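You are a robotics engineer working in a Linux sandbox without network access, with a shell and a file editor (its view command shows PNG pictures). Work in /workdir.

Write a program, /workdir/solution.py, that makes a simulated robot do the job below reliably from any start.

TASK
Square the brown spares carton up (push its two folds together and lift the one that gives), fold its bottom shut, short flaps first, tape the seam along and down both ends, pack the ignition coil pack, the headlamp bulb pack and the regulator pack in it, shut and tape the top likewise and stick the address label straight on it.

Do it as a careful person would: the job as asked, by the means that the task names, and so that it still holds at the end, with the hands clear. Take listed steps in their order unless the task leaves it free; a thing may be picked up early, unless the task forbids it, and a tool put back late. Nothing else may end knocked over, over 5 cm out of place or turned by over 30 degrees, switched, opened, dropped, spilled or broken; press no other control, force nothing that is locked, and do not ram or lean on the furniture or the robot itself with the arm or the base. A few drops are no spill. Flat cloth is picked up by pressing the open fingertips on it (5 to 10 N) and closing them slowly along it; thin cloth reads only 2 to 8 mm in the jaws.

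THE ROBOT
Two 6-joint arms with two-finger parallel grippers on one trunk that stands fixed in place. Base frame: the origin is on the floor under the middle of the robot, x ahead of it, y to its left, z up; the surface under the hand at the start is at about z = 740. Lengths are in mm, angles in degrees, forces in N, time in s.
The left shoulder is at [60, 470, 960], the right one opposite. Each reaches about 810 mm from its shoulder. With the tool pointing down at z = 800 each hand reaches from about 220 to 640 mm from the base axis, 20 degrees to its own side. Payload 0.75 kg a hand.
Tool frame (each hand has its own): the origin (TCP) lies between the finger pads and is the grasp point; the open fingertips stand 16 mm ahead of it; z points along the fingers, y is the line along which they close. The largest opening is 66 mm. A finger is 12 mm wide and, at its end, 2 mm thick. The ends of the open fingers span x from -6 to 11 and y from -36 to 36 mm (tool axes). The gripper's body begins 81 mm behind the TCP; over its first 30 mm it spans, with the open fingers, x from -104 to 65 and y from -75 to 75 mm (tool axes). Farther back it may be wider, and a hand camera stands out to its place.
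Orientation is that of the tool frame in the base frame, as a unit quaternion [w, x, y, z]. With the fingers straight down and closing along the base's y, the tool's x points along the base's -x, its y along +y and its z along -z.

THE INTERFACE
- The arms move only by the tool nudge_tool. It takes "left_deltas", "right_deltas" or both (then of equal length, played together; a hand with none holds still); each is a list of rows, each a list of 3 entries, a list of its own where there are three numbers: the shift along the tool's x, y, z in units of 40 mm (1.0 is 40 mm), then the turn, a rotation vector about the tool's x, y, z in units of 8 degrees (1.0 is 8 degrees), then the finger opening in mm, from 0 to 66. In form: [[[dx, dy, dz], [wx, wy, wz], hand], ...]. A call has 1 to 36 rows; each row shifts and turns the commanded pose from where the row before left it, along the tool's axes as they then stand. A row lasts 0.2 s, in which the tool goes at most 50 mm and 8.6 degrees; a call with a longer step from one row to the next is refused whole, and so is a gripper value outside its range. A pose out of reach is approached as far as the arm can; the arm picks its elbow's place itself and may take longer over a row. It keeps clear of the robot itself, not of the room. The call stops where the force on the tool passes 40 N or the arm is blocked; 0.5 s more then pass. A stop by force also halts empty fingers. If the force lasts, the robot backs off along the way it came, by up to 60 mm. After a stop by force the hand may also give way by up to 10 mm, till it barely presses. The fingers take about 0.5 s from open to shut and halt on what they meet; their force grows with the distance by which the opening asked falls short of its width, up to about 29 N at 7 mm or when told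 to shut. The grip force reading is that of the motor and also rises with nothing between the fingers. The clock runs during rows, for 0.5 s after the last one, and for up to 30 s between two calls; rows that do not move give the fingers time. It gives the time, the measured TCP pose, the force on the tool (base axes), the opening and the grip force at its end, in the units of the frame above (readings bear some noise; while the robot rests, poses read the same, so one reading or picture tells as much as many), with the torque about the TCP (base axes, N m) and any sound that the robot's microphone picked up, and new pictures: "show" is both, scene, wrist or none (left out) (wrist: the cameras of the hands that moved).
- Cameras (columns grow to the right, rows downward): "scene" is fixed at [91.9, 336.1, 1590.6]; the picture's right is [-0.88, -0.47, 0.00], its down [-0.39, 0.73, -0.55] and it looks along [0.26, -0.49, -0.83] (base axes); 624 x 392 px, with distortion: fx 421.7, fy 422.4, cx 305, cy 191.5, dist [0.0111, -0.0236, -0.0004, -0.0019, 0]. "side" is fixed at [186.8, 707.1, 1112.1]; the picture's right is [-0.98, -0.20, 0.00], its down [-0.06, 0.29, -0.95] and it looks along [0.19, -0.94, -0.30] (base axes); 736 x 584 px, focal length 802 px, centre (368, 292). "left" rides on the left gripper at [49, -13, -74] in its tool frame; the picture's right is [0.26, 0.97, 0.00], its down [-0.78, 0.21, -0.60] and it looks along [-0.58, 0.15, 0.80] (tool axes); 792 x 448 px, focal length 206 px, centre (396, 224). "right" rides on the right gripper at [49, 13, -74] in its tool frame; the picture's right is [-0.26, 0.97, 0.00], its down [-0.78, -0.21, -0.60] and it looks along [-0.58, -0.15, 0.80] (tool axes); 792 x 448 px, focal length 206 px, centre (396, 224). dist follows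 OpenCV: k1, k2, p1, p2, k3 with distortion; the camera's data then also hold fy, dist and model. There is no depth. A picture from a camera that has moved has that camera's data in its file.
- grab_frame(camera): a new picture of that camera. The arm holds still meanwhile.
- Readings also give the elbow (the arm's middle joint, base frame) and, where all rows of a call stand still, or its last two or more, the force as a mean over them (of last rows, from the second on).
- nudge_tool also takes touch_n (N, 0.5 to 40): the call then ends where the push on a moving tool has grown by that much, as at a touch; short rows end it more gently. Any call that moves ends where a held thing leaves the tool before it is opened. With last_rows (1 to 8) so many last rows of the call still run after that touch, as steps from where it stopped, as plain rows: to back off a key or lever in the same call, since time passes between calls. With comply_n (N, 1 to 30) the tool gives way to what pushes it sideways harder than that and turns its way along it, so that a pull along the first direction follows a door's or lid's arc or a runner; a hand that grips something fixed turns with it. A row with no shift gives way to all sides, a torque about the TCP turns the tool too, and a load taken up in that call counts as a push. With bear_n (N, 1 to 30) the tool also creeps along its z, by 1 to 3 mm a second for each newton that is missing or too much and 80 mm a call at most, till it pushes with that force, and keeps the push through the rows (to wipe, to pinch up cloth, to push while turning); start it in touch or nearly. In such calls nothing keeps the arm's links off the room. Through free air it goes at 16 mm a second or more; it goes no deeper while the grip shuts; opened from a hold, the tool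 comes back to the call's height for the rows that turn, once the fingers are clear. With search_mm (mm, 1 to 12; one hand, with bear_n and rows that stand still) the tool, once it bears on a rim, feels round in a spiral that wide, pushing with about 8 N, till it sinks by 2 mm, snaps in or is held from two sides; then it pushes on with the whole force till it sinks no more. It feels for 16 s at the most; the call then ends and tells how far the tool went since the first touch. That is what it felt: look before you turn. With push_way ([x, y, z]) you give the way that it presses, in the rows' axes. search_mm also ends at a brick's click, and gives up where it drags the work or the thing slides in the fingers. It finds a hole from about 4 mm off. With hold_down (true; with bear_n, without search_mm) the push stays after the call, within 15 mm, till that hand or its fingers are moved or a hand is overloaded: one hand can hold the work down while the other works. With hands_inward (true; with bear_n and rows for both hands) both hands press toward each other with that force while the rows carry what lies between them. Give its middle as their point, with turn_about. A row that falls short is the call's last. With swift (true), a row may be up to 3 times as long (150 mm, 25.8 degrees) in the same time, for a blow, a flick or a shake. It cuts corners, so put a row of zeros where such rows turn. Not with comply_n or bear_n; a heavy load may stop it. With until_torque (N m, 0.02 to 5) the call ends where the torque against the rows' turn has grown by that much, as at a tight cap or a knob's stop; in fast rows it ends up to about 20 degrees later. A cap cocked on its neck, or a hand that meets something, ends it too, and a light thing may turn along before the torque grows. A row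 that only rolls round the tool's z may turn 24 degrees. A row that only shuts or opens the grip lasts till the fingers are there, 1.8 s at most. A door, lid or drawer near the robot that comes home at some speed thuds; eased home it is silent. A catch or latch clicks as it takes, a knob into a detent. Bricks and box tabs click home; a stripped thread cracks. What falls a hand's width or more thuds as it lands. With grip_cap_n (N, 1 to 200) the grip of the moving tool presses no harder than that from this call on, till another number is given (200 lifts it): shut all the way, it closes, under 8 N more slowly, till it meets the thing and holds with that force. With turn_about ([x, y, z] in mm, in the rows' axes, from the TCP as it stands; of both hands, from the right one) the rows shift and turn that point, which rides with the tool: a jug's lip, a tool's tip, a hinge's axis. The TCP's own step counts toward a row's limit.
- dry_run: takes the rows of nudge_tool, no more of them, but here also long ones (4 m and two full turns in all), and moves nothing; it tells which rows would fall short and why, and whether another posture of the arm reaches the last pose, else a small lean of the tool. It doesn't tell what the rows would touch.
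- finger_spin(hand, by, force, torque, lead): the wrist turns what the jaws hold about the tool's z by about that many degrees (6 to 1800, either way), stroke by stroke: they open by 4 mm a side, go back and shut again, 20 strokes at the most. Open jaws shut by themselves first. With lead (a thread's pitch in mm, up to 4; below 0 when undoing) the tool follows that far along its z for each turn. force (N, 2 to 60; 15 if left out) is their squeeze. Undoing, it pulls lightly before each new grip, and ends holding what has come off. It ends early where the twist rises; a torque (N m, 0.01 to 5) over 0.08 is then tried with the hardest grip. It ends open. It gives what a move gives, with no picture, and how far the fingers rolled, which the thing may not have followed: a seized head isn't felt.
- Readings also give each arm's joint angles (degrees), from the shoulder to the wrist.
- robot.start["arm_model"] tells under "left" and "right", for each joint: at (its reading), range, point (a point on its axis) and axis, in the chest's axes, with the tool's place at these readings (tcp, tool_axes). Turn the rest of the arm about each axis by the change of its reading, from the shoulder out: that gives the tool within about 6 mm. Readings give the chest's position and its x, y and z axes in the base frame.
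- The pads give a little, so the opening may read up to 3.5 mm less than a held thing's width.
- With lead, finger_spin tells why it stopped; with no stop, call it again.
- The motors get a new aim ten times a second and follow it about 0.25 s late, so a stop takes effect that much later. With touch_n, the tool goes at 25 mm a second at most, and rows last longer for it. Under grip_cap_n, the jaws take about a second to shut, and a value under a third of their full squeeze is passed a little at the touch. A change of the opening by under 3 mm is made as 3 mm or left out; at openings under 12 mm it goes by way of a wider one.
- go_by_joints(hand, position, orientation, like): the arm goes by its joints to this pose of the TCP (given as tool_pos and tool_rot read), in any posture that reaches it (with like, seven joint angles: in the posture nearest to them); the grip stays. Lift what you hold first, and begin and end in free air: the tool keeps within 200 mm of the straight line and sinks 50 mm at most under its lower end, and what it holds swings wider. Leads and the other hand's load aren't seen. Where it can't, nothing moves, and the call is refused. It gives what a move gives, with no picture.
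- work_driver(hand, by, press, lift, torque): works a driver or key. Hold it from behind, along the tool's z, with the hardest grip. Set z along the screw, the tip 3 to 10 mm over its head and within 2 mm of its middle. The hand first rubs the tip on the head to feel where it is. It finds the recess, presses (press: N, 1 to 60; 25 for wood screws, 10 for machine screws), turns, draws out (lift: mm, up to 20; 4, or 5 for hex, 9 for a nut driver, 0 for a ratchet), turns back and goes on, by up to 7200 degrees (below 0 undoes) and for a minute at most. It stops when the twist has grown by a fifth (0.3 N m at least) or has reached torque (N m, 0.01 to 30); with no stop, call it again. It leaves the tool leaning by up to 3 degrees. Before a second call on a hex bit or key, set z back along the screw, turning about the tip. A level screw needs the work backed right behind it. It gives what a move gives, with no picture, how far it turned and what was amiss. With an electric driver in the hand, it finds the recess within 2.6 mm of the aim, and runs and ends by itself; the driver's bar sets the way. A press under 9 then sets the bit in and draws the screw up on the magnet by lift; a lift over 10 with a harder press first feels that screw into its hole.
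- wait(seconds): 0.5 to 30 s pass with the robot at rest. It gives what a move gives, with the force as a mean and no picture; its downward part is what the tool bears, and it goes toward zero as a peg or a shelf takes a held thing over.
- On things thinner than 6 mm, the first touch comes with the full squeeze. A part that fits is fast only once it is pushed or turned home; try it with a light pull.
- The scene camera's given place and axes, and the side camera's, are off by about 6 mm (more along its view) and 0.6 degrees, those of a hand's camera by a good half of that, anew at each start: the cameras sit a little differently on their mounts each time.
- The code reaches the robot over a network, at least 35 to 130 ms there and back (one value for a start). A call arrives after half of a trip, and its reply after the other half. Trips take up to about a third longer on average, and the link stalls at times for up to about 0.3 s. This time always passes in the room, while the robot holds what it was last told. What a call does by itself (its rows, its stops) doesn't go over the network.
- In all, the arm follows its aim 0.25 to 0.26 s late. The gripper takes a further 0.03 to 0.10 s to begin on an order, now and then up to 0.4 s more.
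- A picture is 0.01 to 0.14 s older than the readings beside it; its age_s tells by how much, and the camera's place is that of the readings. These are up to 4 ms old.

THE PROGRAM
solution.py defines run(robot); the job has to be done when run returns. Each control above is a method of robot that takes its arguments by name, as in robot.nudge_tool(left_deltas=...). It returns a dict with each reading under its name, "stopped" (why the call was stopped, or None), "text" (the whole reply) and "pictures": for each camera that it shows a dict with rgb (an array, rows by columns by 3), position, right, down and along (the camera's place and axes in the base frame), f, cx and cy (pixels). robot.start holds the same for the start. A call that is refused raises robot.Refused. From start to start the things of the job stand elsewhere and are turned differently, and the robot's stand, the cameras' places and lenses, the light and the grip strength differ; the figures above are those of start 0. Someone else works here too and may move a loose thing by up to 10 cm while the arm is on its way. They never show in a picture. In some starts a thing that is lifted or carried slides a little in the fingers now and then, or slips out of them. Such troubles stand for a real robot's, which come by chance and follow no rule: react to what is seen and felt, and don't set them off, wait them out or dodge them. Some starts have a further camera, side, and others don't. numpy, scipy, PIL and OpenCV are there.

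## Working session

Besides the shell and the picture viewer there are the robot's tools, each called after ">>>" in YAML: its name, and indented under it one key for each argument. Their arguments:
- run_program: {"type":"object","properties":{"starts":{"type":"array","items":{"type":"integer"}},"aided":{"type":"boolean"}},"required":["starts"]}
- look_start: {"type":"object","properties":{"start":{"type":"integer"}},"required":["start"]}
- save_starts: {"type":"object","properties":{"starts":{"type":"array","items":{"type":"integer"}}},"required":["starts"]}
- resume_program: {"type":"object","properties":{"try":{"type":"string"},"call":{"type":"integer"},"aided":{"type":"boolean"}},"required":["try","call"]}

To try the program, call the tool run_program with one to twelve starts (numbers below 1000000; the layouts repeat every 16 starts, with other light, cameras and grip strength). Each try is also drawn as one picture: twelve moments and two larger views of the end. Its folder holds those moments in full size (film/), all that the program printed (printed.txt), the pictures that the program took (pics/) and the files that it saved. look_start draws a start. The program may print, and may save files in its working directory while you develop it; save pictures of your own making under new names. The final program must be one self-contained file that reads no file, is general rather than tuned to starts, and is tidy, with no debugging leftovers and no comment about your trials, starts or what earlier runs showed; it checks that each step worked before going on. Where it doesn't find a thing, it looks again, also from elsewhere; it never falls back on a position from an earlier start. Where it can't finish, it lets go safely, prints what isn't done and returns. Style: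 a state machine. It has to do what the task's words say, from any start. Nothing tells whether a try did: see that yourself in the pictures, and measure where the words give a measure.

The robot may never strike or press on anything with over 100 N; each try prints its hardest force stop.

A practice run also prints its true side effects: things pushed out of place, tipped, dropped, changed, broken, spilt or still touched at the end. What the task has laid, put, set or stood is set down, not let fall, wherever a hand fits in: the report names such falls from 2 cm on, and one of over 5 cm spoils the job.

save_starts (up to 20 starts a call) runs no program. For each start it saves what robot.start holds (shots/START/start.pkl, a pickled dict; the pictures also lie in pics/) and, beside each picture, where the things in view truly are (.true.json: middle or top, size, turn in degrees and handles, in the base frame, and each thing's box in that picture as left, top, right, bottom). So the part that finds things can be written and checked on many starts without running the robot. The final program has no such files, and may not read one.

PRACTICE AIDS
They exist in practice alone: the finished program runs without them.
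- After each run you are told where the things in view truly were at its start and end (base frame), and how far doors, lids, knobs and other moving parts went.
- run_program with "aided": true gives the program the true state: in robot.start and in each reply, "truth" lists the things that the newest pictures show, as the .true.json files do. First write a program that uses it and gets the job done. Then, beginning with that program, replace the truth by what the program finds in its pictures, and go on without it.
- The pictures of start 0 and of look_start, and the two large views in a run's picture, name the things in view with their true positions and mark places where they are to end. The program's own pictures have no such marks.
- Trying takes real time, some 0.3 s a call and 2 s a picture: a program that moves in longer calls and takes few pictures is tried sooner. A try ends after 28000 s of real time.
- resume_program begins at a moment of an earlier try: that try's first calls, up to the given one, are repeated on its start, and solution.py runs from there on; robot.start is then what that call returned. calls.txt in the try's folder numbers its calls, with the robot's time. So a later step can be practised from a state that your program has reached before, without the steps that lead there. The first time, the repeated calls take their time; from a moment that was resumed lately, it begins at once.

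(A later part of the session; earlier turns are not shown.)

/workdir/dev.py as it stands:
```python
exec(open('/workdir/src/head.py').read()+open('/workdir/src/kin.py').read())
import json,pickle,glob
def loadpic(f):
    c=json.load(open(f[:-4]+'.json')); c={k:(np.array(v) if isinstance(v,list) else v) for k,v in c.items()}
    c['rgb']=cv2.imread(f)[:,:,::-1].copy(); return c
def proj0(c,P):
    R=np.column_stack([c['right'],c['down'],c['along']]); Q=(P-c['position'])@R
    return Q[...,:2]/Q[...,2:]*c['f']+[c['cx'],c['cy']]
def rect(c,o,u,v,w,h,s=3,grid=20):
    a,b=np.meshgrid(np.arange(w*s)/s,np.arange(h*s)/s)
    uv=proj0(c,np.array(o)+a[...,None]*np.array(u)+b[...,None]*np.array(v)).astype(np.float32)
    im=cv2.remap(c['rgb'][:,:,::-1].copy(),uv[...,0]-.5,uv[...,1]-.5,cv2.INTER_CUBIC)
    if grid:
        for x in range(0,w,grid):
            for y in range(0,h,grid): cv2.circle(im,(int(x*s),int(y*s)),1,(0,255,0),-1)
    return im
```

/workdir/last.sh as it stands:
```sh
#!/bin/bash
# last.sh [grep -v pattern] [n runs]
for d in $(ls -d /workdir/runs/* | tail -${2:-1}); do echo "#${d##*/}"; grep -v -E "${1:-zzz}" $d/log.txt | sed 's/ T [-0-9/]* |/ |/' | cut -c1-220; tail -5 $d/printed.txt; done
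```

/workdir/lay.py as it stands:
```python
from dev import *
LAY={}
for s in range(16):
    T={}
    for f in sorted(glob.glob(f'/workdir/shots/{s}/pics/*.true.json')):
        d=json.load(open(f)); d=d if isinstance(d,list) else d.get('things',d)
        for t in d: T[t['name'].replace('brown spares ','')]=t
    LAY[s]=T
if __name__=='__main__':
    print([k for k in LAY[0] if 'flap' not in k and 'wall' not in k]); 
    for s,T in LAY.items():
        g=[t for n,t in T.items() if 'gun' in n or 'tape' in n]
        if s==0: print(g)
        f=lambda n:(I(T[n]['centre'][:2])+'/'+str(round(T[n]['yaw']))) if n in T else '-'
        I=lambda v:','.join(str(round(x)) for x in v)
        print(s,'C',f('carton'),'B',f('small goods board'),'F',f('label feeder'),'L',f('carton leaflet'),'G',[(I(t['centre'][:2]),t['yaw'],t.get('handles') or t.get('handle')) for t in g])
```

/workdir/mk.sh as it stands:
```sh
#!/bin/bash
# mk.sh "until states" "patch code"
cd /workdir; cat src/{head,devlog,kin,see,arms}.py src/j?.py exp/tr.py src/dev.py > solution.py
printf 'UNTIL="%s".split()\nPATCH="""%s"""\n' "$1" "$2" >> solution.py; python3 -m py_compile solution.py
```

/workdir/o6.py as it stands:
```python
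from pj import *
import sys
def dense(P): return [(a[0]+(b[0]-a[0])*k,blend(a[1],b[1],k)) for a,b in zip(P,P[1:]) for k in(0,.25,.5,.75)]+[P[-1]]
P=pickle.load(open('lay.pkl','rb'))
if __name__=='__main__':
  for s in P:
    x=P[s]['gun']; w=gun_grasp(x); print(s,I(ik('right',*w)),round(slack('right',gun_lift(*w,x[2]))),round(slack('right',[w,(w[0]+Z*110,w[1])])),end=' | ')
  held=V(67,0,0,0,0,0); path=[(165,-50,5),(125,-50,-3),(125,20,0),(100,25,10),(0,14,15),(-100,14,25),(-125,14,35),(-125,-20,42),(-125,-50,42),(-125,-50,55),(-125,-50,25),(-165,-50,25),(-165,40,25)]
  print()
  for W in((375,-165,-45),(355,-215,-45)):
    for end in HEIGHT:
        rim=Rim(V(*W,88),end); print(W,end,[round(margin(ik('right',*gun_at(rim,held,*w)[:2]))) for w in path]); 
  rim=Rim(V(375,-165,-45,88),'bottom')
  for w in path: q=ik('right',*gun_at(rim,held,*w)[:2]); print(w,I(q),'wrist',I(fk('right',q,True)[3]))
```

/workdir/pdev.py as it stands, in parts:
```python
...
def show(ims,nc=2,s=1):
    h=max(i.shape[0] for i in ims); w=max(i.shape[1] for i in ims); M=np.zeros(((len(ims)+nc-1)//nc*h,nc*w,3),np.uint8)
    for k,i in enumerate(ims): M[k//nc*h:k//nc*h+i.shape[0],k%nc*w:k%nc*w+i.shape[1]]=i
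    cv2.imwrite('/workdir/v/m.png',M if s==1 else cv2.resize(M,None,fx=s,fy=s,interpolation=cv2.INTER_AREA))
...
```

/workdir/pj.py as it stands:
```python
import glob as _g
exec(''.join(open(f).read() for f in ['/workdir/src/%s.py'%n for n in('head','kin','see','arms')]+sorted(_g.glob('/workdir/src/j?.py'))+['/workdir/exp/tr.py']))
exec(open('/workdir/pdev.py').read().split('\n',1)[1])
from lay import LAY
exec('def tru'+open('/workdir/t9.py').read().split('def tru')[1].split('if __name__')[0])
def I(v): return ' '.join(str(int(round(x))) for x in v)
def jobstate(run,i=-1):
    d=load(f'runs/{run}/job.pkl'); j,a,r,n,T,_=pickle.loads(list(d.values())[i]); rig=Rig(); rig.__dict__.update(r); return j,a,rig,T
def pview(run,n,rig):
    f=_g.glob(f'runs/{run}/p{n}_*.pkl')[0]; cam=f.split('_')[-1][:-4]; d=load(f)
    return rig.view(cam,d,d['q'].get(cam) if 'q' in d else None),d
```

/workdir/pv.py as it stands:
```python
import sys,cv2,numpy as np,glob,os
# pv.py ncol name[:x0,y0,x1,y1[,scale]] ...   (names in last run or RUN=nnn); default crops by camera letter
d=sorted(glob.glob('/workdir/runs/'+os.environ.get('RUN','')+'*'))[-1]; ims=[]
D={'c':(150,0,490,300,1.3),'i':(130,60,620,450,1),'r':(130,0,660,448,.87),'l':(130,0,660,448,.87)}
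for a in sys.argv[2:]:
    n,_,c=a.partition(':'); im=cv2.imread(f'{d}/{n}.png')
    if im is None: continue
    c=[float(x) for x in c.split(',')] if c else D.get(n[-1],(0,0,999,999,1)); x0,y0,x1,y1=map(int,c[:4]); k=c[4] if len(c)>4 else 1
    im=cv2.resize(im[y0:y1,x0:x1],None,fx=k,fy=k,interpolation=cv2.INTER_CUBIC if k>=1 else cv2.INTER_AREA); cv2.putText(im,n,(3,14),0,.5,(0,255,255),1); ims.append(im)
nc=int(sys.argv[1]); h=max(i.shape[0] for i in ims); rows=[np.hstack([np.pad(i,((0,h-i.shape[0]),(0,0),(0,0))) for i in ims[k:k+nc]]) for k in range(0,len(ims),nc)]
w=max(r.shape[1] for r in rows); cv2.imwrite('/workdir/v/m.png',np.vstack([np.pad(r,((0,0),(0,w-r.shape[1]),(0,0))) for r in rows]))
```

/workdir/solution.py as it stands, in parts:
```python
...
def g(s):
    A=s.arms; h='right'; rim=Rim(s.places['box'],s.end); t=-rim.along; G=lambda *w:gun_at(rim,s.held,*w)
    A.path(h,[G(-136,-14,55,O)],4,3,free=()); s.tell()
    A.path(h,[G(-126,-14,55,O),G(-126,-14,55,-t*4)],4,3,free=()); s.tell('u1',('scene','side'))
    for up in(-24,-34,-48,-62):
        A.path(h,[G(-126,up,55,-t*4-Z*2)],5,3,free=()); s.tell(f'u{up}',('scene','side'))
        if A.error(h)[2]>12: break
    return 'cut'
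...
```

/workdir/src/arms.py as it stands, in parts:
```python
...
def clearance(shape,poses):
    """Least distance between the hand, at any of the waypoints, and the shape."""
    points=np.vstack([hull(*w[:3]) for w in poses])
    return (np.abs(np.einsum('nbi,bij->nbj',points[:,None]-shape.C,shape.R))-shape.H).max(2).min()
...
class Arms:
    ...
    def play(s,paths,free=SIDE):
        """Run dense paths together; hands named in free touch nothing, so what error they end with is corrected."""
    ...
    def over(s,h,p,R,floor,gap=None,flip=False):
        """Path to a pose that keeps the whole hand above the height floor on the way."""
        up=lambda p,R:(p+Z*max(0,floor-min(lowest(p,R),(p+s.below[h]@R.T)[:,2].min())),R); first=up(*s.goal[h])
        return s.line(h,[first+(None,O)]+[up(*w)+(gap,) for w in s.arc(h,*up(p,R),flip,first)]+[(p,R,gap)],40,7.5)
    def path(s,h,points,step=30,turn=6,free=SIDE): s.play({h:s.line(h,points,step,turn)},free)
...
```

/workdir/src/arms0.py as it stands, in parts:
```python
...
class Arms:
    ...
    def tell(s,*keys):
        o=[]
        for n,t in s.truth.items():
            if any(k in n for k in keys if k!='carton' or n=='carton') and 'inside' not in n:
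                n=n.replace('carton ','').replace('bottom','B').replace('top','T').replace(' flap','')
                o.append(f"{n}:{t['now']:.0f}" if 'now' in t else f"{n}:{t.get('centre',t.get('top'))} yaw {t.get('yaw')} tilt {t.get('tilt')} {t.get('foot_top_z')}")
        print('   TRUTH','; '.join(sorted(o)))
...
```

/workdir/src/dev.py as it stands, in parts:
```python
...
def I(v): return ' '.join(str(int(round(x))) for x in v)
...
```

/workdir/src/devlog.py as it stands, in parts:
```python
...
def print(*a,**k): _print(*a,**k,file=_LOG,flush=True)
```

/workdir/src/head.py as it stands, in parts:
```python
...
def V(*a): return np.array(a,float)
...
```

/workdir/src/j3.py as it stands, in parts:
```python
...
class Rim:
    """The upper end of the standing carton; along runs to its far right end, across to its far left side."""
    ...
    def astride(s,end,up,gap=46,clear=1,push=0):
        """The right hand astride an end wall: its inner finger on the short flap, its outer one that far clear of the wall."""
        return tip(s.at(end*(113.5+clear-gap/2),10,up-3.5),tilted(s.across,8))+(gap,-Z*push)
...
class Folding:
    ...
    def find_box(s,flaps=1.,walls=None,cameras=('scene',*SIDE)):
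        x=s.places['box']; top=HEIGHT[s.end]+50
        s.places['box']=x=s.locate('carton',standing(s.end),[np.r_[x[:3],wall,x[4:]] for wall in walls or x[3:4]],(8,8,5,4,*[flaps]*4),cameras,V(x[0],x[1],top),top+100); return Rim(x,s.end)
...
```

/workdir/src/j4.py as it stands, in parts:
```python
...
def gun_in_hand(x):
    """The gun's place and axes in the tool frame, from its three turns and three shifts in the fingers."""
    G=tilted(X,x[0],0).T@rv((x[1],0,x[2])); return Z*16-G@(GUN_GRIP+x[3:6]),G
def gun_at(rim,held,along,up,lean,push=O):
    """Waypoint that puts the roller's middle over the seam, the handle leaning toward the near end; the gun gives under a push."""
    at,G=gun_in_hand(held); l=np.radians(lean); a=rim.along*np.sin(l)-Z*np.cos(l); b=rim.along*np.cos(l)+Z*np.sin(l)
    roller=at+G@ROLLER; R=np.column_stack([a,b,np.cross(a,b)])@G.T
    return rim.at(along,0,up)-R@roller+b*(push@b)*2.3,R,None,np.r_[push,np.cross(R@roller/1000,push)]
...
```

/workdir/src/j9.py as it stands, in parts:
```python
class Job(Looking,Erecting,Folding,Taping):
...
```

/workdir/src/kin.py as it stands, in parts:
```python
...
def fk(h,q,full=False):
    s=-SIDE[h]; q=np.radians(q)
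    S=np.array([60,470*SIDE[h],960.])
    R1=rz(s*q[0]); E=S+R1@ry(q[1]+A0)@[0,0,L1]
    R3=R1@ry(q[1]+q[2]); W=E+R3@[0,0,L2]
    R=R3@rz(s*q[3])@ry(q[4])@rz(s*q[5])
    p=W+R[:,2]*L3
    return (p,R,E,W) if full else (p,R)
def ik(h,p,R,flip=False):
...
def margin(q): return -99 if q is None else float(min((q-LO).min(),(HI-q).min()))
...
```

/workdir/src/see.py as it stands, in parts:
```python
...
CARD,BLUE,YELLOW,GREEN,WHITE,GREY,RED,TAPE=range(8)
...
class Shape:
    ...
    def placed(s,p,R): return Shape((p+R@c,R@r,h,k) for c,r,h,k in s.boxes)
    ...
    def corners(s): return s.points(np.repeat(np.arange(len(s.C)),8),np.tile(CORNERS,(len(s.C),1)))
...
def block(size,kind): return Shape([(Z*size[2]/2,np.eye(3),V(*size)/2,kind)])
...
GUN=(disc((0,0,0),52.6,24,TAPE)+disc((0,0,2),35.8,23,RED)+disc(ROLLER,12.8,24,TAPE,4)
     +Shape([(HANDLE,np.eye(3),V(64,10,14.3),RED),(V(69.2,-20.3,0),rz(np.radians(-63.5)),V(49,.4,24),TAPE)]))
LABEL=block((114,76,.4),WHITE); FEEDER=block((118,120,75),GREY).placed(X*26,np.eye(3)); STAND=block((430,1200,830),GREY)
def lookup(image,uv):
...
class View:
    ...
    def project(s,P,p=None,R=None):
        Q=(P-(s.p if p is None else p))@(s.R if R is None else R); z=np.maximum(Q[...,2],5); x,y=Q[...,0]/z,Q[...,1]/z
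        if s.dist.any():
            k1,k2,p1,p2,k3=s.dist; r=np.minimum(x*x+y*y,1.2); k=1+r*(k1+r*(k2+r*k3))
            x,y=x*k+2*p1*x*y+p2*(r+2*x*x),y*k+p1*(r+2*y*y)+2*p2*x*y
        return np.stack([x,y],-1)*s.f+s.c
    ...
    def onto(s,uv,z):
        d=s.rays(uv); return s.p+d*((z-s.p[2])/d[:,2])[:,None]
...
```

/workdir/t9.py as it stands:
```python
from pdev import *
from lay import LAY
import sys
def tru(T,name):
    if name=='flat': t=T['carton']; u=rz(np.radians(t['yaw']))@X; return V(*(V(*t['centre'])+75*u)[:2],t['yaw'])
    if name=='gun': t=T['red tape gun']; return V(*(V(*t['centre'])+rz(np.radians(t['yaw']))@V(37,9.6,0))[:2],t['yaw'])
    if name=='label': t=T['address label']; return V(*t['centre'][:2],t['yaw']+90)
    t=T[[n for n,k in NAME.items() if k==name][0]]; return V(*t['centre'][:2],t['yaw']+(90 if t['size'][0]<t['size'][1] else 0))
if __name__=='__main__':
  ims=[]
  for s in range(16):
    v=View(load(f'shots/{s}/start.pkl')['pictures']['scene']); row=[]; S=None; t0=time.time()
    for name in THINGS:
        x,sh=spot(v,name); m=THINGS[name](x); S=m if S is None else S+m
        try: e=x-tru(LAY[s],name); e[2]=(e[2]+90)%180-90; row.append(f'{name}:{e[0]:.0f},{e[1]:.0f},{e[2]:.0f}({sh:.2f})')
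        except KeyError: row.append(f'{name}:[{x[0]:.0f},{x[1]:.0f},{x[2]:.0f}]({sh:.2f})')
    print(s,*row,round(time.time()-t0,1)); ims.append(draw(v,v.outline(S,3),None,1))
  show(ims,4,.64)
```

View /workdir/v/m.png

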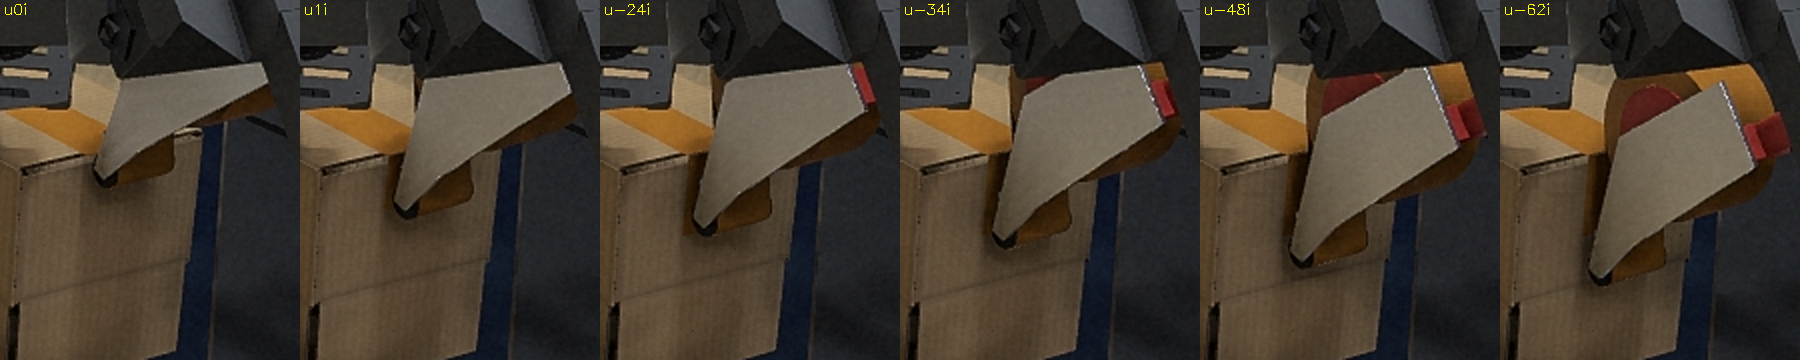

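```bash
cd /workdir
cat > exp/x.py <<'E'
def f(s):
    A=s.arms; h='right'; rim=Rim(s.places['box'],s.end); t=-rim.along; G=lambda *w:gun_at(rim,s.held,*w)
    for k,(al,lean,F) in enumerate(((-126,45,5),(-128,36,6),(-132,27,7))):
        A.path(h,[G(al,-62,lean,-t*F)],5,3,free=()); s.tell(f'c{k}',('scene','side'))
    A.path(h,[G(-150,-62,27,O)],5,3,free=()); s.tell('c3',('scene','side'))
    A.path(h,[G(-165,-40,27,O)],5,3,free=()); s.tell('c4',('scene','side'))
    A.path(h,[G(-175,30,27,O)],10,3,free=()); s.tell('c5',('scene','side'))
    return 'cut'
Job.f=f; JOB.state='f'
E
./mk.sh 'cut' "$(cat exp/x.py)"
```

```text
(no output)
```

>>> resume_program:
  try: "077_start10"
  call: 174
  aided: true

```text
start 10: the program ran to its end; ended at 306 s after 18 calls; force stops 0; side effects: pk carton back bottom is still touched; pk gun is still touched; picture: runs/078_start10/film.png
truly, at the start (base frame, mm): brown spares carton middle [472.0, -208.0, 742.0], turned -94.0 degrees; ignition coil pack middle [372.0, 110.0, 770.0], turned -75.0 degrees; brown spares carton inside top [428.0, -205.0, 818.0], turned -94.0 degrees; headlamp bulb pack middle [356.0, -6.0, 771.0], turned -75.0 degrees; regulator pack middle [443.0, 17.0, 767.0], turned -75.0 degrees; address label middle [567.0, 110.0, 815.0], turned -80.0 degrees; brown spares carton back bottom flap middle [374.0, -352.0, 751.0], turned to 0.0 degrees (shut 90.0, open 0.0); small goods board middle [389.0, 44.0, 744.0], turned -75.0 degrees; brown spares carton front bottom flap middle [384.0, -202.0, 742.0], turned to 0.0 degrees (shut 90.0, open 0.0); brown spares carton back wall middle [463.0, -358.0, 751.0], turned to 178.0 degrees (shut 90.0, open 0.0); brown spares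 carton left bottom flap middle [390.0, -168.0, 748.0], turned to 0.0 degrees (shut 90.0, open 0.0); brown spares carton left wall middle [475.0, -173.0, 748.0], turned to 2.0 degrees (shut 90.0, open 0.0); brown spares carton back top flap middle [551.0, -364.0, 751.0], turned to 0.0 degrees (shut 90.0, open 0.0); brown spares carton front top flap middle [561.0, -214.0, 742.0], turned to 0.0 degrees (shut 90.0, open 0.0); brown spares carton left top flap middle [559.0, -179.0, 748.0], turned to 0.0 degrees (shut 90.0, open 0.0); label feeder middle [593.0, 115.0, 777.0], turned -80.0 degrees
truly, at the end (base frame, mm): brown spares carton middle [292.0, -269.0, 866.0], turned -41.0 degrees; ignition coil pack middle [372.0, 110.0, 770.0], turned -75.0 degrees; brown spares carton inside top [343.0, -211.0, 911.0], turned -41.0 degrees; headlamp bulb pack middle [358.0, -7.0, 771.0], turned -75.0 degrees; regulator pack middle [443.0, 17.0, 767.0], turned -75.0 degrees; address label middle [567.0, 110.0, 815.0], turned -80.0 degrees; brown spares carton back bottom flap middle [373.0, -186.0, 917.0], turned to 90.5 degrees (shut 90.0, open 0.0); brown spares carton left bottom flap middle [289.0, -166.0, 910.0], turned to 94.4 degrees (shut 90.0, open 0.0); brown spares carton back wall middle [398.0, -158.0, 866.0], turned to 92.5 degrees (shut 90.0, open 0.0); red tape gun middle [192.0, -63.0, 1083.0], turned -43.0 degrees; brown spares carton front bottom flap middle [317.0, -240.0, 917.0], turned to 90.4 degrees (shut 90.0, open 0.0); brown spares carton left wall middle [261.0, -140.0, 866.0], turned to 87.5 degrees (shut 90.0, open 0.0); brown spares carton right bottom flap middle [402.0, -261.0, 909.0], turned to 96.3 degrees (shut 90.0, open 0.0); brown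 spares carton back top flap middle [398.0, -158.0, 778.0], turned to 0.7 degrees (shut 90.0, open 0.0); brown spares carton right wall middle [429.0, -287.0, 866.0], turned to 87.5 degrees (shut 90.0, open 0.0); brown spares carton left top flap middle [261.0, -140.0, 782.0], turned to 0.0 degrees (shut 90.0, open 0.0)
truly, parts that move: brown spares carton back bottom flap turns from 90 (shut) to 0 (open) degrees: 0 at the start, 0 to 90.5 on the way, 90.5 at the end; brown spares carton front bottom flap turns from 90 (shut) to 0 (open) degrees: 0 at the start, 0 to 90.5 on the way, 90.4 at the end; brown spares carton back wall turns from 90 (shut) to 0 (open) degrees: 178 at the start, 92.5 to 178 on the way, 92.5 at the end; brown spares carton left bottom flap turns from 90 (shut) to 0 (open) degrees: 0 at the start, 0 to 95.4 on the way, 94.4 at the end; brown spares carton left wall turns from 90 (shut) to 0 (open) degrees: 2 at the start, 2 to 87.5 on the way, 87.5 at the end; brown spares carton back top flap turns from 90 (shut) to 0 (open) degrees: 0 at the start, -1.4 to 0.7 on the way, 0.7 at the end; brown spares carton front top flap turns from 90 (shut) to 0 (open) degrees: 0 at the start, 0 to 0 on the way, 0 at the end; brown spares carton left top flap turns from 90 (shut) to 0 (open) degrees: 0 at the start, 0 to 0 on the way, 0 at the end
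```

```bash
cd /workdir; ./last.sh; python3 pv.py 6 $(for n in c0 c1 c2 c3 c4 c5; do echo ${n}i:470,190,620,370,2; done)
```

```text
#078_start10
resumed (np.float64(0.19999999999998863), '/workdir/runs/077_start10/job.pkl')
== f call 174 t=291 real=0
   T c0 c 334 -205 866 l -44/-0 hz -1.00 th 88 ro -134 -5 -69 gt 0 2 -5 B 90/90/95/96 | l e -3 -1 -3 f 1 -1 -18 g0 r e -3 -3 -6 f 6 -1 -1 g23
   T c1 c 344 -212 866 l -42/-0 hz -1.00 th 88 ro -138 -7 -59 gt 0 1 -5 B 90/90/94/96 | l e -3 -1 -3 f 1 -1 -17 g0 r e -1 -4 -1 f 7 -1 -6 g22
   T c2 c 345 -214 866 l -41/-0 hz -1.00 th 88 ro -144 -5 -53 gt 0 2 -5 B 90/90/94/96 | l e -3 -1 -3 f 1 -1 -17 g0 r e -5 -4 4 f 12 -1 -12 g22
   T c3 c 345 -214 866 l -41/-0 hz -1.00 th 88 ro -175 -3 -69 gt 0 1 -4 B 90/90/94/96 | l e -3 -1 -3 f 1 -1 -17 g0 r e -1 -2 -5 f 0 2 -1 g22
   T c4 c 345 -214 866 l -41/-0 hz -1.00 th 88 ro -193 -3 -47 gt 0 1 -4 B 90/90/94/96 | l e -3 -1 -3 f 1 -1 -17 g0 r e 0 -1 -4 f 0 2 -1 g22
   >> 190 heard: snap
   T c5 c 345 -214 866 l -41/-0 hz -1.00 th 88 ro -206 0 22 gt 0 1 -4 B 90/90/94/96 | l e -3 -1 -3 f 1 -1 -17 g0 r e -1 1 -5 f -1 0 0 g22
== cut call 190 t=306 real=34
== end call 192 t=306 real=34
```

View /workdir/v/m.png

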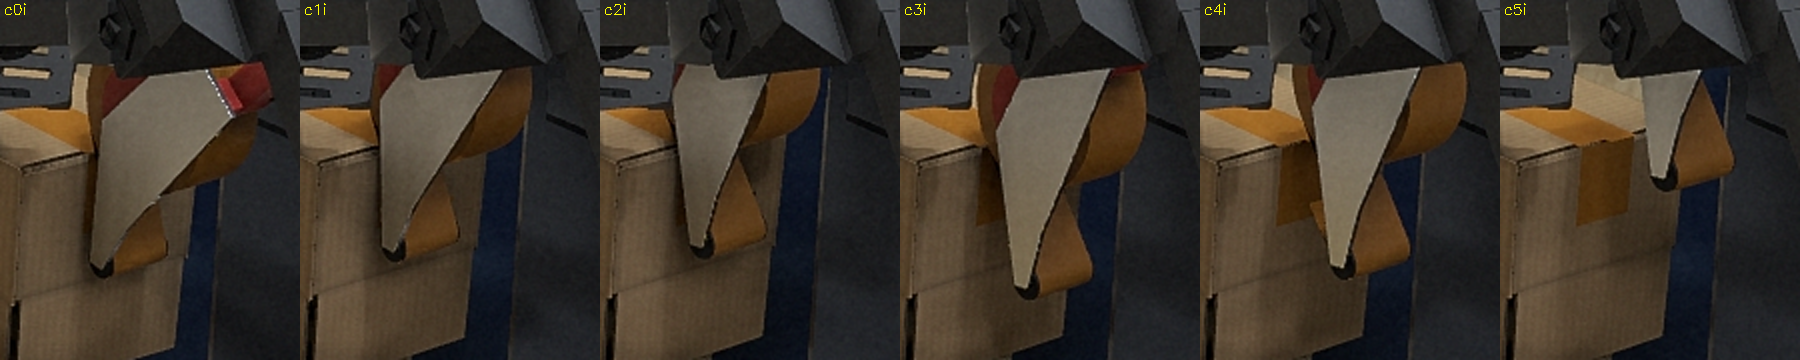

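```bash
cd /workdir
cat > o8.py <<'E'
from pj import *
j,a,rig,T=jobstate('064_start10',1); ims=[]
for n in(2,4,5,8):
    v,d=pview('064_start10',n,rig); im=np.clip((v.rgb[:,:,::-1]/255.)**.5*255,0,255).astype(np.uint8).copy()
    for z,col in((830,(0,0,255)),(740,(0,255,0))):
        for x in((215,) if z>800 else (260,)):
            for y in range(-600,601,25):
                P=V(x,y,z)
                if (P-v.p)@v.R[:,2]>30: cv2.circle(im,tuple(int(a) for a in v.project(P)),3 if y%100==0 else 1,col,-1)
    ims.append(im)
show(ims,2)
E
python3 o8.py
```

```text
(no output)
```

View /workdir/v/m.png

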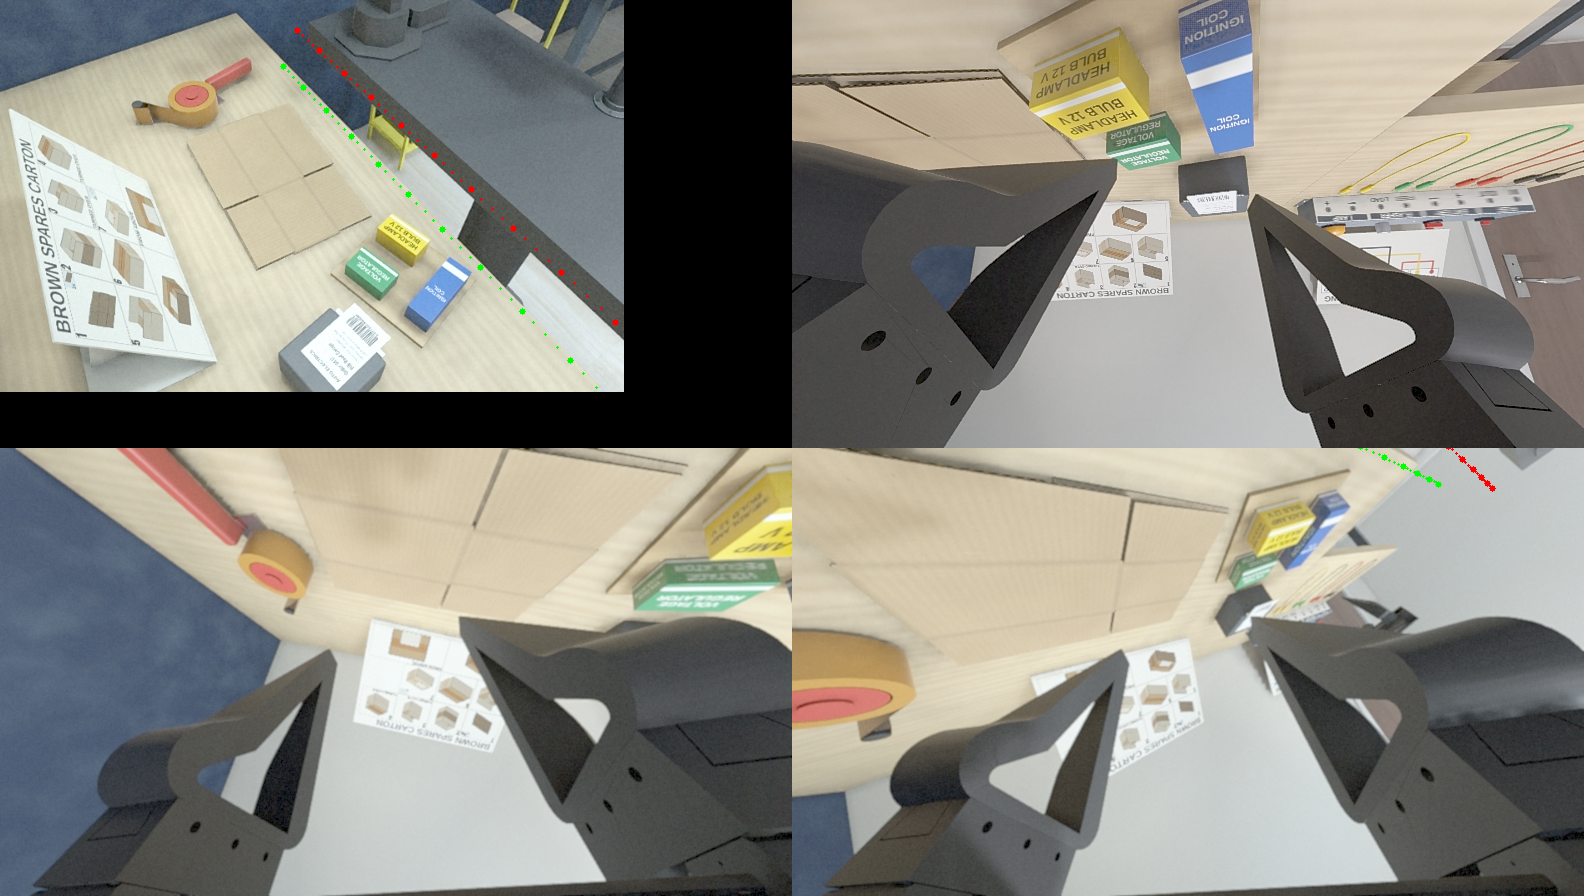

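```bash
cd /workdir; cat > o8.py <<'E'
from o6 import *
j,a,rig,T=jobstate('064_start10',1); v,d=pview('064_start10',2,rig)
print('edge',v.onto([(312,24),(470,178),(622,305)],833)); print('post',v.onto([(611,103)],833))
held=V(61.5,0,0,2,-1,6); at,G=gun_in_hand(held); plate=block((390,1200,833),GREY)
for W in((375,-165,-45),(355,-215,-45),(335,-215,-45)):
    rim=Rim(V(*W,88),'top')
    for up,lean in((-50,50),(-50,55),(-60,55),(-60,60)):
        p,R=gun_at(rim,held,-126,up,lean)[:2]; g=GUN.placed(p+R@at,R@G).corners(); q=ik('right',p,R)
        print(W,up,lean,'gun',round(np.maximum(g[:,0]-195,g[:,2]-833).min()),'hand',round(clearance(plate,[(p,R,22)])),'wrist',I(fk('right',q,True)[3]),'slack',round(margin(q)))
E
python3 o8.py
```

```text
edge [[ 172.2 -599.3  833. ]
 [ 199.8  -20.8  833. ]
 [ 185.5  288.   833. ]]
post [[-198.5  -11.8  833. ]]
(375, -165, -45) -50 50 gun 27 hand 86 wrist 22 33 1054 slack 34
(375, -165, -45) -50 55 gun 23 hand 71 wrist 6 48 1030 slack 28
(375, -165, -45) -60 55 gun 19 hand 61 wrist 6 48 1020 slack 28
(375, -165, -45) -60 60 gun 11 hand 40 wrist -8 62 994 slack 22
(355, -215, -45) -50 50 gun 21 hand 86 wrist 2 -17 1054 slack 39
(355, -215, -45) -50 55 gun 17 hand 71 wrist -14 -2 1030 slack 35
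(355, -215, -45) -60 55 gun 7 hand 61 wrist -14 -2 1020 slack 36
(355, -215, -45) -60 60 gun 0 hand 40 wrist -28 12 994 slack 31
(335, -215, -45) -50 50 gun 17 hand 86 wrist -18 -17 1054 slack 37
(335, -215, -45) -50 55 gun 12 hand 71 wrist -34 -2 1030 slack 33
(335, -215, -45) -60 55 gun 2 hand 61 wrist -34 -2 1020 slack 34
(335, -215, -45) -60 60 gun -2 hand 40 wrist -48 12 994 slack 30
```

```bash
cd /workdir
sed -i 's/STAND=block((430,1200,830),GREY)/STAND=block((400,1200,833),GREY)/' src/see.py
cat > exp/x.py <<'E'
def f(s):
    A=s.arms; h='right'; rim=s.find_box(6,(82,90)); end=1
    A.play({h:A.over(h,*rim.astride(end,90,46,9)[:2],rim.c[2]+85,46)}); A.path(h,[rim.astride(end,45,46,9)])
    for wait in(0,25,0,0):
        A.path(h,[rim.astride(end,-6,46,9,3),rim.astride(end,-16,46,2,3),rim.astride(end,-34,46,1,3)],6,free=())
        if wait: s.robot.wait(seconds=wait)
        s.tell()
        A.path(h,[rim.astride(end,-6,46,3),rim.astride(end,45,46,9)],12,free=()); s.tell()
Job.f=f; JOB.state='f'
E
./mk.sh 'cut' "$(cat exp/x.py)"
```

```text
(no output)
```

>>> resume_program:
  try: "072_start10"
  call: 74
  aided: true

```text
start 10: the program ran to its end; ended at 194 s after 19 calls; force stops 1, the hardest at 40 N; side effects: pk carton right is still touched; pk carton right bottom is still touched; pk carton front bottom is still touched; picture: runs/079_start10/film.png
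truly, at the start (base frame, mm): brown spares carton middle [472.0, -208.0, 742.0], turned -94.0 degrees; ignition coil pack middle [372.0, 110.0, 770.0], turned -75.0 degrees; brown spares carton inside top [428.0, -205.0, 818.0], turned -94.0 degrees; headlamp bulb pack middle [356.0, -6.0, 771.0], turned -75.0 degrees; regulator pack middle [443.0, 17.0, 767.0], turned -75.0 degrees; address label middle [567.0, 110.0, 815.0], turned -80.0 degrees; brown spares carton back bottom flap middle [374.0, -352.0, 751.0], turned to 0.0 degrees (shut 90.0, open 0.0); small goods board middle [389.0, 44.0, 744.0], turned -75.0 degrees; brown spares carton front bottom flap middle [384.0, -202.0, 742.0], turned to 0.0 degrees (shut 90.0, open 0.0); brown spares carton back wall middle [463.0, -358.0, 751.0], turned to 178.0 degrees (shut 90.0, open 0.0); brown spares carton left bottom flap middle [390.0, -168.0, 748.0], turned to 0.0 degrees (shut 90.0, open 0.0); brown spares carton left wall middle [475.0, -173.0, 748.0], turned to 2.0 degrees (shut 90.0, open 0.0); brown spares carton back top flap middle [551.0, -364.0, 751.0], turned to 0.0 degrees (shut 90.0, open 0.0); brown spares carton front top flap middle [561.0, -214.0, 742.0], turned to 0.0 degrees (shut 90.0, open 0.0); brown spares carton left top flap middle [559.0, -179.0, 748.0], turned to 0.0 degrees (shut 90.0, open 0.0); label feeder middle [593.0, 115.0, 777.0], turned -80.0 degrees
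truly, at the end (base frame, mm): brown spares carton middle [299.0, -248.0, 866.0], turned -42.0 degrees; ignition coil pack middle [372.0, 110.0, 770.0], turned -75.0 degrees; brown spares carton inside top [350.0, -191.0, 911.0], turned -42.0 degrees; headlamp bulb pack middle [358.0, -7.0, 771.0], turned -75.0 degrees; regulator pack middle [443.0, 17.0, 767.0], turned -75.0 degrees; address label middle [567.0, 110.0, 815.0], turned -80.0 degrees; brown spares carton right bottom flap middle [409.0, -241.0, 910.0], turned to 94.4 degrees (shut 90.0, open 0.0); brown spares carton right wall middle [436.0, -267.0, 866.0], turned to 87.4 degrees (shut 90.0, open 0.0); brown spares carton back bottom flap middle [407.0, -137.0, 955.0], turned to -0.7 degrees (shut 90.0, open 0.0); brown spares carton front bottom flap middle [298.0, -249.0, 955.0], turned to -2.5 degrees (shut 90.0, open 0.0); brown spares carton back wall middle [406.0, -138.0, 866.0], turned to 92.6 degrees (shut 90.0, open 0.0); brown spares carton left bottom flap middle [289.0, -137.0, 940.0], turned to 45.8 degrees (shut 90.0, open 0.0); brown spares carton right top flap middle [436.0, -267.0, 782.0], turned to -0.0 degrees (shut 90.0, open 0.0); brown spares carton back top flap middle [405.0, -139.0, 778.0], turned to 3.0 degrees (shut 90.0, open 0.0); brown spares carton left wall middle [270.0, -118.0, 866.0], turned to 87.4 degrees (shut 90.0, open 0.0); brown spares carton front top flap middle [298.0, -249.0, 778.0], turned to -2.5 degrees (shut 90.0, open 0.0)
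truly, parts that move: brown spares carton back bottom flap turns from 90 (shut) to 0 (open) degrees: 0 at the start, -0.7 to 0 on the way, -0.7 at the end; brown spares carton front bottom flap turns from 90 (shut) to 0 (open) degrees: 0 at the start, -4.2 to 0.7 on the way, -2.5 at the end; brown spares carton back wall turns from 90 (shut) to 0 (open) degrees: 178 at the start, 92.4 to 178 on the way, 92.6 at the end; brown spares carton left bottom flap turns from 90 (shut) to 0 (open) degrees: 0 at the start, 0 to 46.1 on the way, 45.8 at the end; brown spares carton left wall turns from 90 (shut) to 0 (open) degrees: 2 at the start, 2 to 87.6 on the way, 87.4 at the end; brown spares carton back top flap turns from 90 (shut) to 0 (open) degrees: 0 at the start, 0 to 14.4 on the way, 3 at the end; brown spares carton front top flap turns from 90 (shut) to 0 (open) degrees: 0 at the start, -12.4 to 1 on the way, -2.5 at the end; brown spares carton left top flap turns from 90 (shut) to 0 (open) degrees: 0 at the start, 0 to 0 on the way, 0 at the end
```

```bash
cd /workdir; ./last.sh | cut -c1-70
```

```text
#079_start10
resumed (np.float64(0.40000000000009095), '/workdir/runs/072_start10/j
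== f call 74 t=144 real=0
   found 77 [336.8, -202.6, -45.5, 86.7, 3.1, 1.4, 45.9, 44.1] [0.8 0.
   T  c 338 -197 866 l -46/0 hz -1.00 th 87 B 1/-1/46/131 | l e -1 1 -
   T  c 341 -203 866 l -44/0 hz -1.00 th 88 B 1/-1/46/68 | l e -1 1 -6
   T  c 338 -198 866 l -44/0 hz -1.00 th 88 B 1/-1/46/133 | l e -1 1 -
   T  c 344 -202 866 l -43/0 hz -1.00 th 87 B 1/-1/46/80 | l e -2 2 -3
   T  c 356 -189 865 l -43/-0 hz -1.00 th 87 B -4/-1/46/94 | l e -2 2 
  STOP 91 stopped in row 1 (right hand): the force on the tool passed 
    def path(s,h,points,step=30,turn=6,free=SIDE): s.play({h:s.line(h,
  File "solution.py", line 392, in play
    s.send(**rows)
  File "solution.py", line 378, in send
    s.reset(); raise Trouble(why)
<run_path>.Trouble: stopped in row 1 (right hand): the force on the to
   T end c 353 -193 866 l -42/0 hz -1.00 th 87 B -2/-1/46/94 | l e 0 0
== end call 93 t=193 real=60
```

```bash
cd /workdir; ls; wc src/*; cat mk.sh; cat last.sh; cat src/head.py src/kin.py
```

```text
__pycache__
b.sh
cal.pkl
cal.py
ch.py
chk.py
crop.py
d1.py
d2.py
dev.py
exp
f1.py
fitK.py
fitf.py
fitf2.py
fitk.py
fix0.pkl
fix10.pkl
fix5.pkl
hull.py
hull2.py
k1.py
k2.py
k3.py
k4.py
k5.py
k6.py
last.sh
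lay.pkl
lay.py
lay2.py
mk.sh
mont.py
o1.py
o2.py
o3.py
o4.py
o5.py
o6.py
o7.py
o8.py
ov.py
pdev.py
pics
pj.py
pv.py
runs
shots
solution.py
src
start0
t1.py
t10.py
t11.py
t2.py
t3.py
t4.py
t5.py
t6.py
t7.py
t8.py
t9.py
tools_show.py
top.py
two.py
up.py
v
  117   564  7304 src/arms.py
  133   569  9018 src/arms0.py
   36   102  2010 src/base0.py
   67   329  4286 src/dev.py
    3     9   147 src/devlog.py
   23    77  1347 src/head.py
   59   304  4229 src/j1.py
  101   474  7657 src/j2.py
   86   467  6530 src/j3.py
   61   279  4672 src/j4.py
   10    23   340 src/j9.py
   38   103  1767 src/kin.py
  242  1037 18198 src/see.py
  976  4337 67505 total
#!/bin/bash
# mk.sh "until states" "patch code"
cd /workdir; cat src/{head,devlog,kin,see,arms}.py src/j?.py exp/tr.py src/dev.py > solution.py
printf 'UNTIL="%s".split()\nPATCH="""%s"""\n' "$1" "$2" >> solution.py; python3 -m py_compile solution.py
#!/bin/bash
# last.sh [grep -v pattern] [n runs]
for d in $(ls -d /workdir/runs/* | tail -${2:-1}); do echo "#${d##*/}"; grep -v -E "${1:-zzz}" $d/log.txt | sed 's/ T [-0-9/]* |/ |/' | cut -c1-220; tail -5 $d/printed.txt; done
import numpy as np, cv2, copy, time, os, pickle
from scipy.spatial.transform import Rotation as Rot
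from scipy.optimize import least_squares
np.set_printoptions(precision=1, suppress=True, linewidth=160)
X,Y,Z=np.eye(3); O=np.zeros(3)
def q2R(q): return Rot.from_quat([q[1],q[2],q[3],q[0]]).as_matrix()
def R2q(R):
    q=Rot.from_matrix(R).as_quat(); return [q[3],q[0],q[1],q[2]]
def unit(v): v=np.asarray(v,float); return v/np.linalg.norm(v)
def V(*a): return np.array(a,float)
norm=np.linalg.norm
def capped(v,most): return v*min(1,most/(norm(v)+1e-9))
def frame(z,x):
    z=unit(z); x=np.asarray(x,float); x=unit(x-z*(x@z)); return np.column_stack([x,np.cross(z,x),z])
def rv(v): return Rot.from_rotvec(np.radians(v)).as_matrix()
def logR(R): return Rot.from_matrix(R).as_rotvec(degrees=True)
CAMP={'left':np.array([49,-13,-74.]),'right':np.array([49,13,-74.])}
CAMA={'left':np.array([[0.26,0.97,0],[-0.78,0.21,-0.6],[-0.58,0.15,0.8]]).T,'right':np.array([[-0.26,0.97,0],[-0.78,-0.21,-0.6],[-0.58,-0.15,0.8]]).T}
def look(h,campos,target,imgdown,up=25):
    z=unit(np.array(target,float)-campos); d=np.array(imgdown,float); d=unit(d-z*(d@z)); x=np.cross(d,z)
    a=np.radians(up); z2=z*np.cos(a)+d*np.sin(a); d2=np.cross(z2,x)
    U,_,W=np.linalg.svd(CAMA[h]); R=np.column_stack([x,d2,z2])@(U@W).T
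    return np.array(campos,float)-R@CAMP[h],R
SIDE={'left':1,'right':-1}
def rx(a): c,s=np.cos(a),np.sin(a); return np.array([[1,0,0],[0,c,-s],[0,s,c]])
def ry(a): c,s=np.cos(a),np.sin(a); return np.array([[c,0,s],[0,1,0],[-s,0,c]])
def rz(a): c,s=np.cos(a),np.sin(a); return np.array([[c,-s,0],[s,c,0],[0,0,1]])
def heading(deg): return rz(np.radians(deg))@X
def shoulder(h): return V(60,470*SIDE[h],960)
L1,L2,L3,A0=305.94,300.0,199.8,np.arctan2(60,300)
LO=np.array([-175,-104,2,-175,-105,-175.]);HI=np.array([175,70,178,175,126,175.])
def fk(h,q,full=False):
    s=-SIDE[h]; q=np.radians(q)
    S=np.array([60,470*SIDE[h],960.])
    R1=rz(s*q[0]); E=S+R1@ry(q[1]+A0)@[0,0,L1]
    R3=R1@ry(q[1]+q[2]); W=E+R3@[0,0,L2]
    R=R3@rz(s*q[3])@ry(q[4])@rz(s*q[5])
    p=W+R[:,2]*L3
    return (p,R,E,W) if full else (p,R)
def ik(h,p,R,flip=False):
    s=-SIDE[h]; S=np.array([60,470*SIDE[h],960.])
    W=np.asarray(p,float)-R[:,2]*L3-S
    az=np.arctan2(W[1],W[0]); r=np.hypot(W[0],W[1]); d=np.hypot(r,W[2])
    c=(d*d-L1*L1-L2*L2)/(2*L1*L2)
    if abs(c)>1: return None
    b=np.arccos(c); up=np.arctan2(r,W[2])-np.arctan2(L2*np.sin(b),L1+L2*c)
    q2=up-A0; q3=b+A0
    M=(rz(az)@ry(q2+q3)).T@R
    q5=np.arccos(np.clip(M[2,2],-1,1)); q4=np.arctan2(M[1,2],M[0,2]); q6=np.arctan2(M[2,1],-M[2,0])
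    if flip: q5,q4,q6=-q5,q4-np.pi*np.sign(q4),q6-np.pi*np.sign(q6)
    return np.degrees([s*az,q2,q3,s*q4,q5,s*q6])
def margin(q): return -99 if q is None else float(min((q-LO).min(),(HI-q).min()))
def ikn(h,p,R,near):
    a,b=ik(h,p,R),ik(h,p,R,True)
    if a is None: return None
    return min((a,b),key=lambda q:np.abs(q-near).sum())
def jac(h,q):
    p,R=fk(h,q); cols=[]
    for d in np.eye(6)*.01:
        a,B=fk(h,q+d); cols.append(np.r_[(a-p)/1000/np.radians(.01),logR(B@R.T)/.01])
    return np.array(cols).T
```

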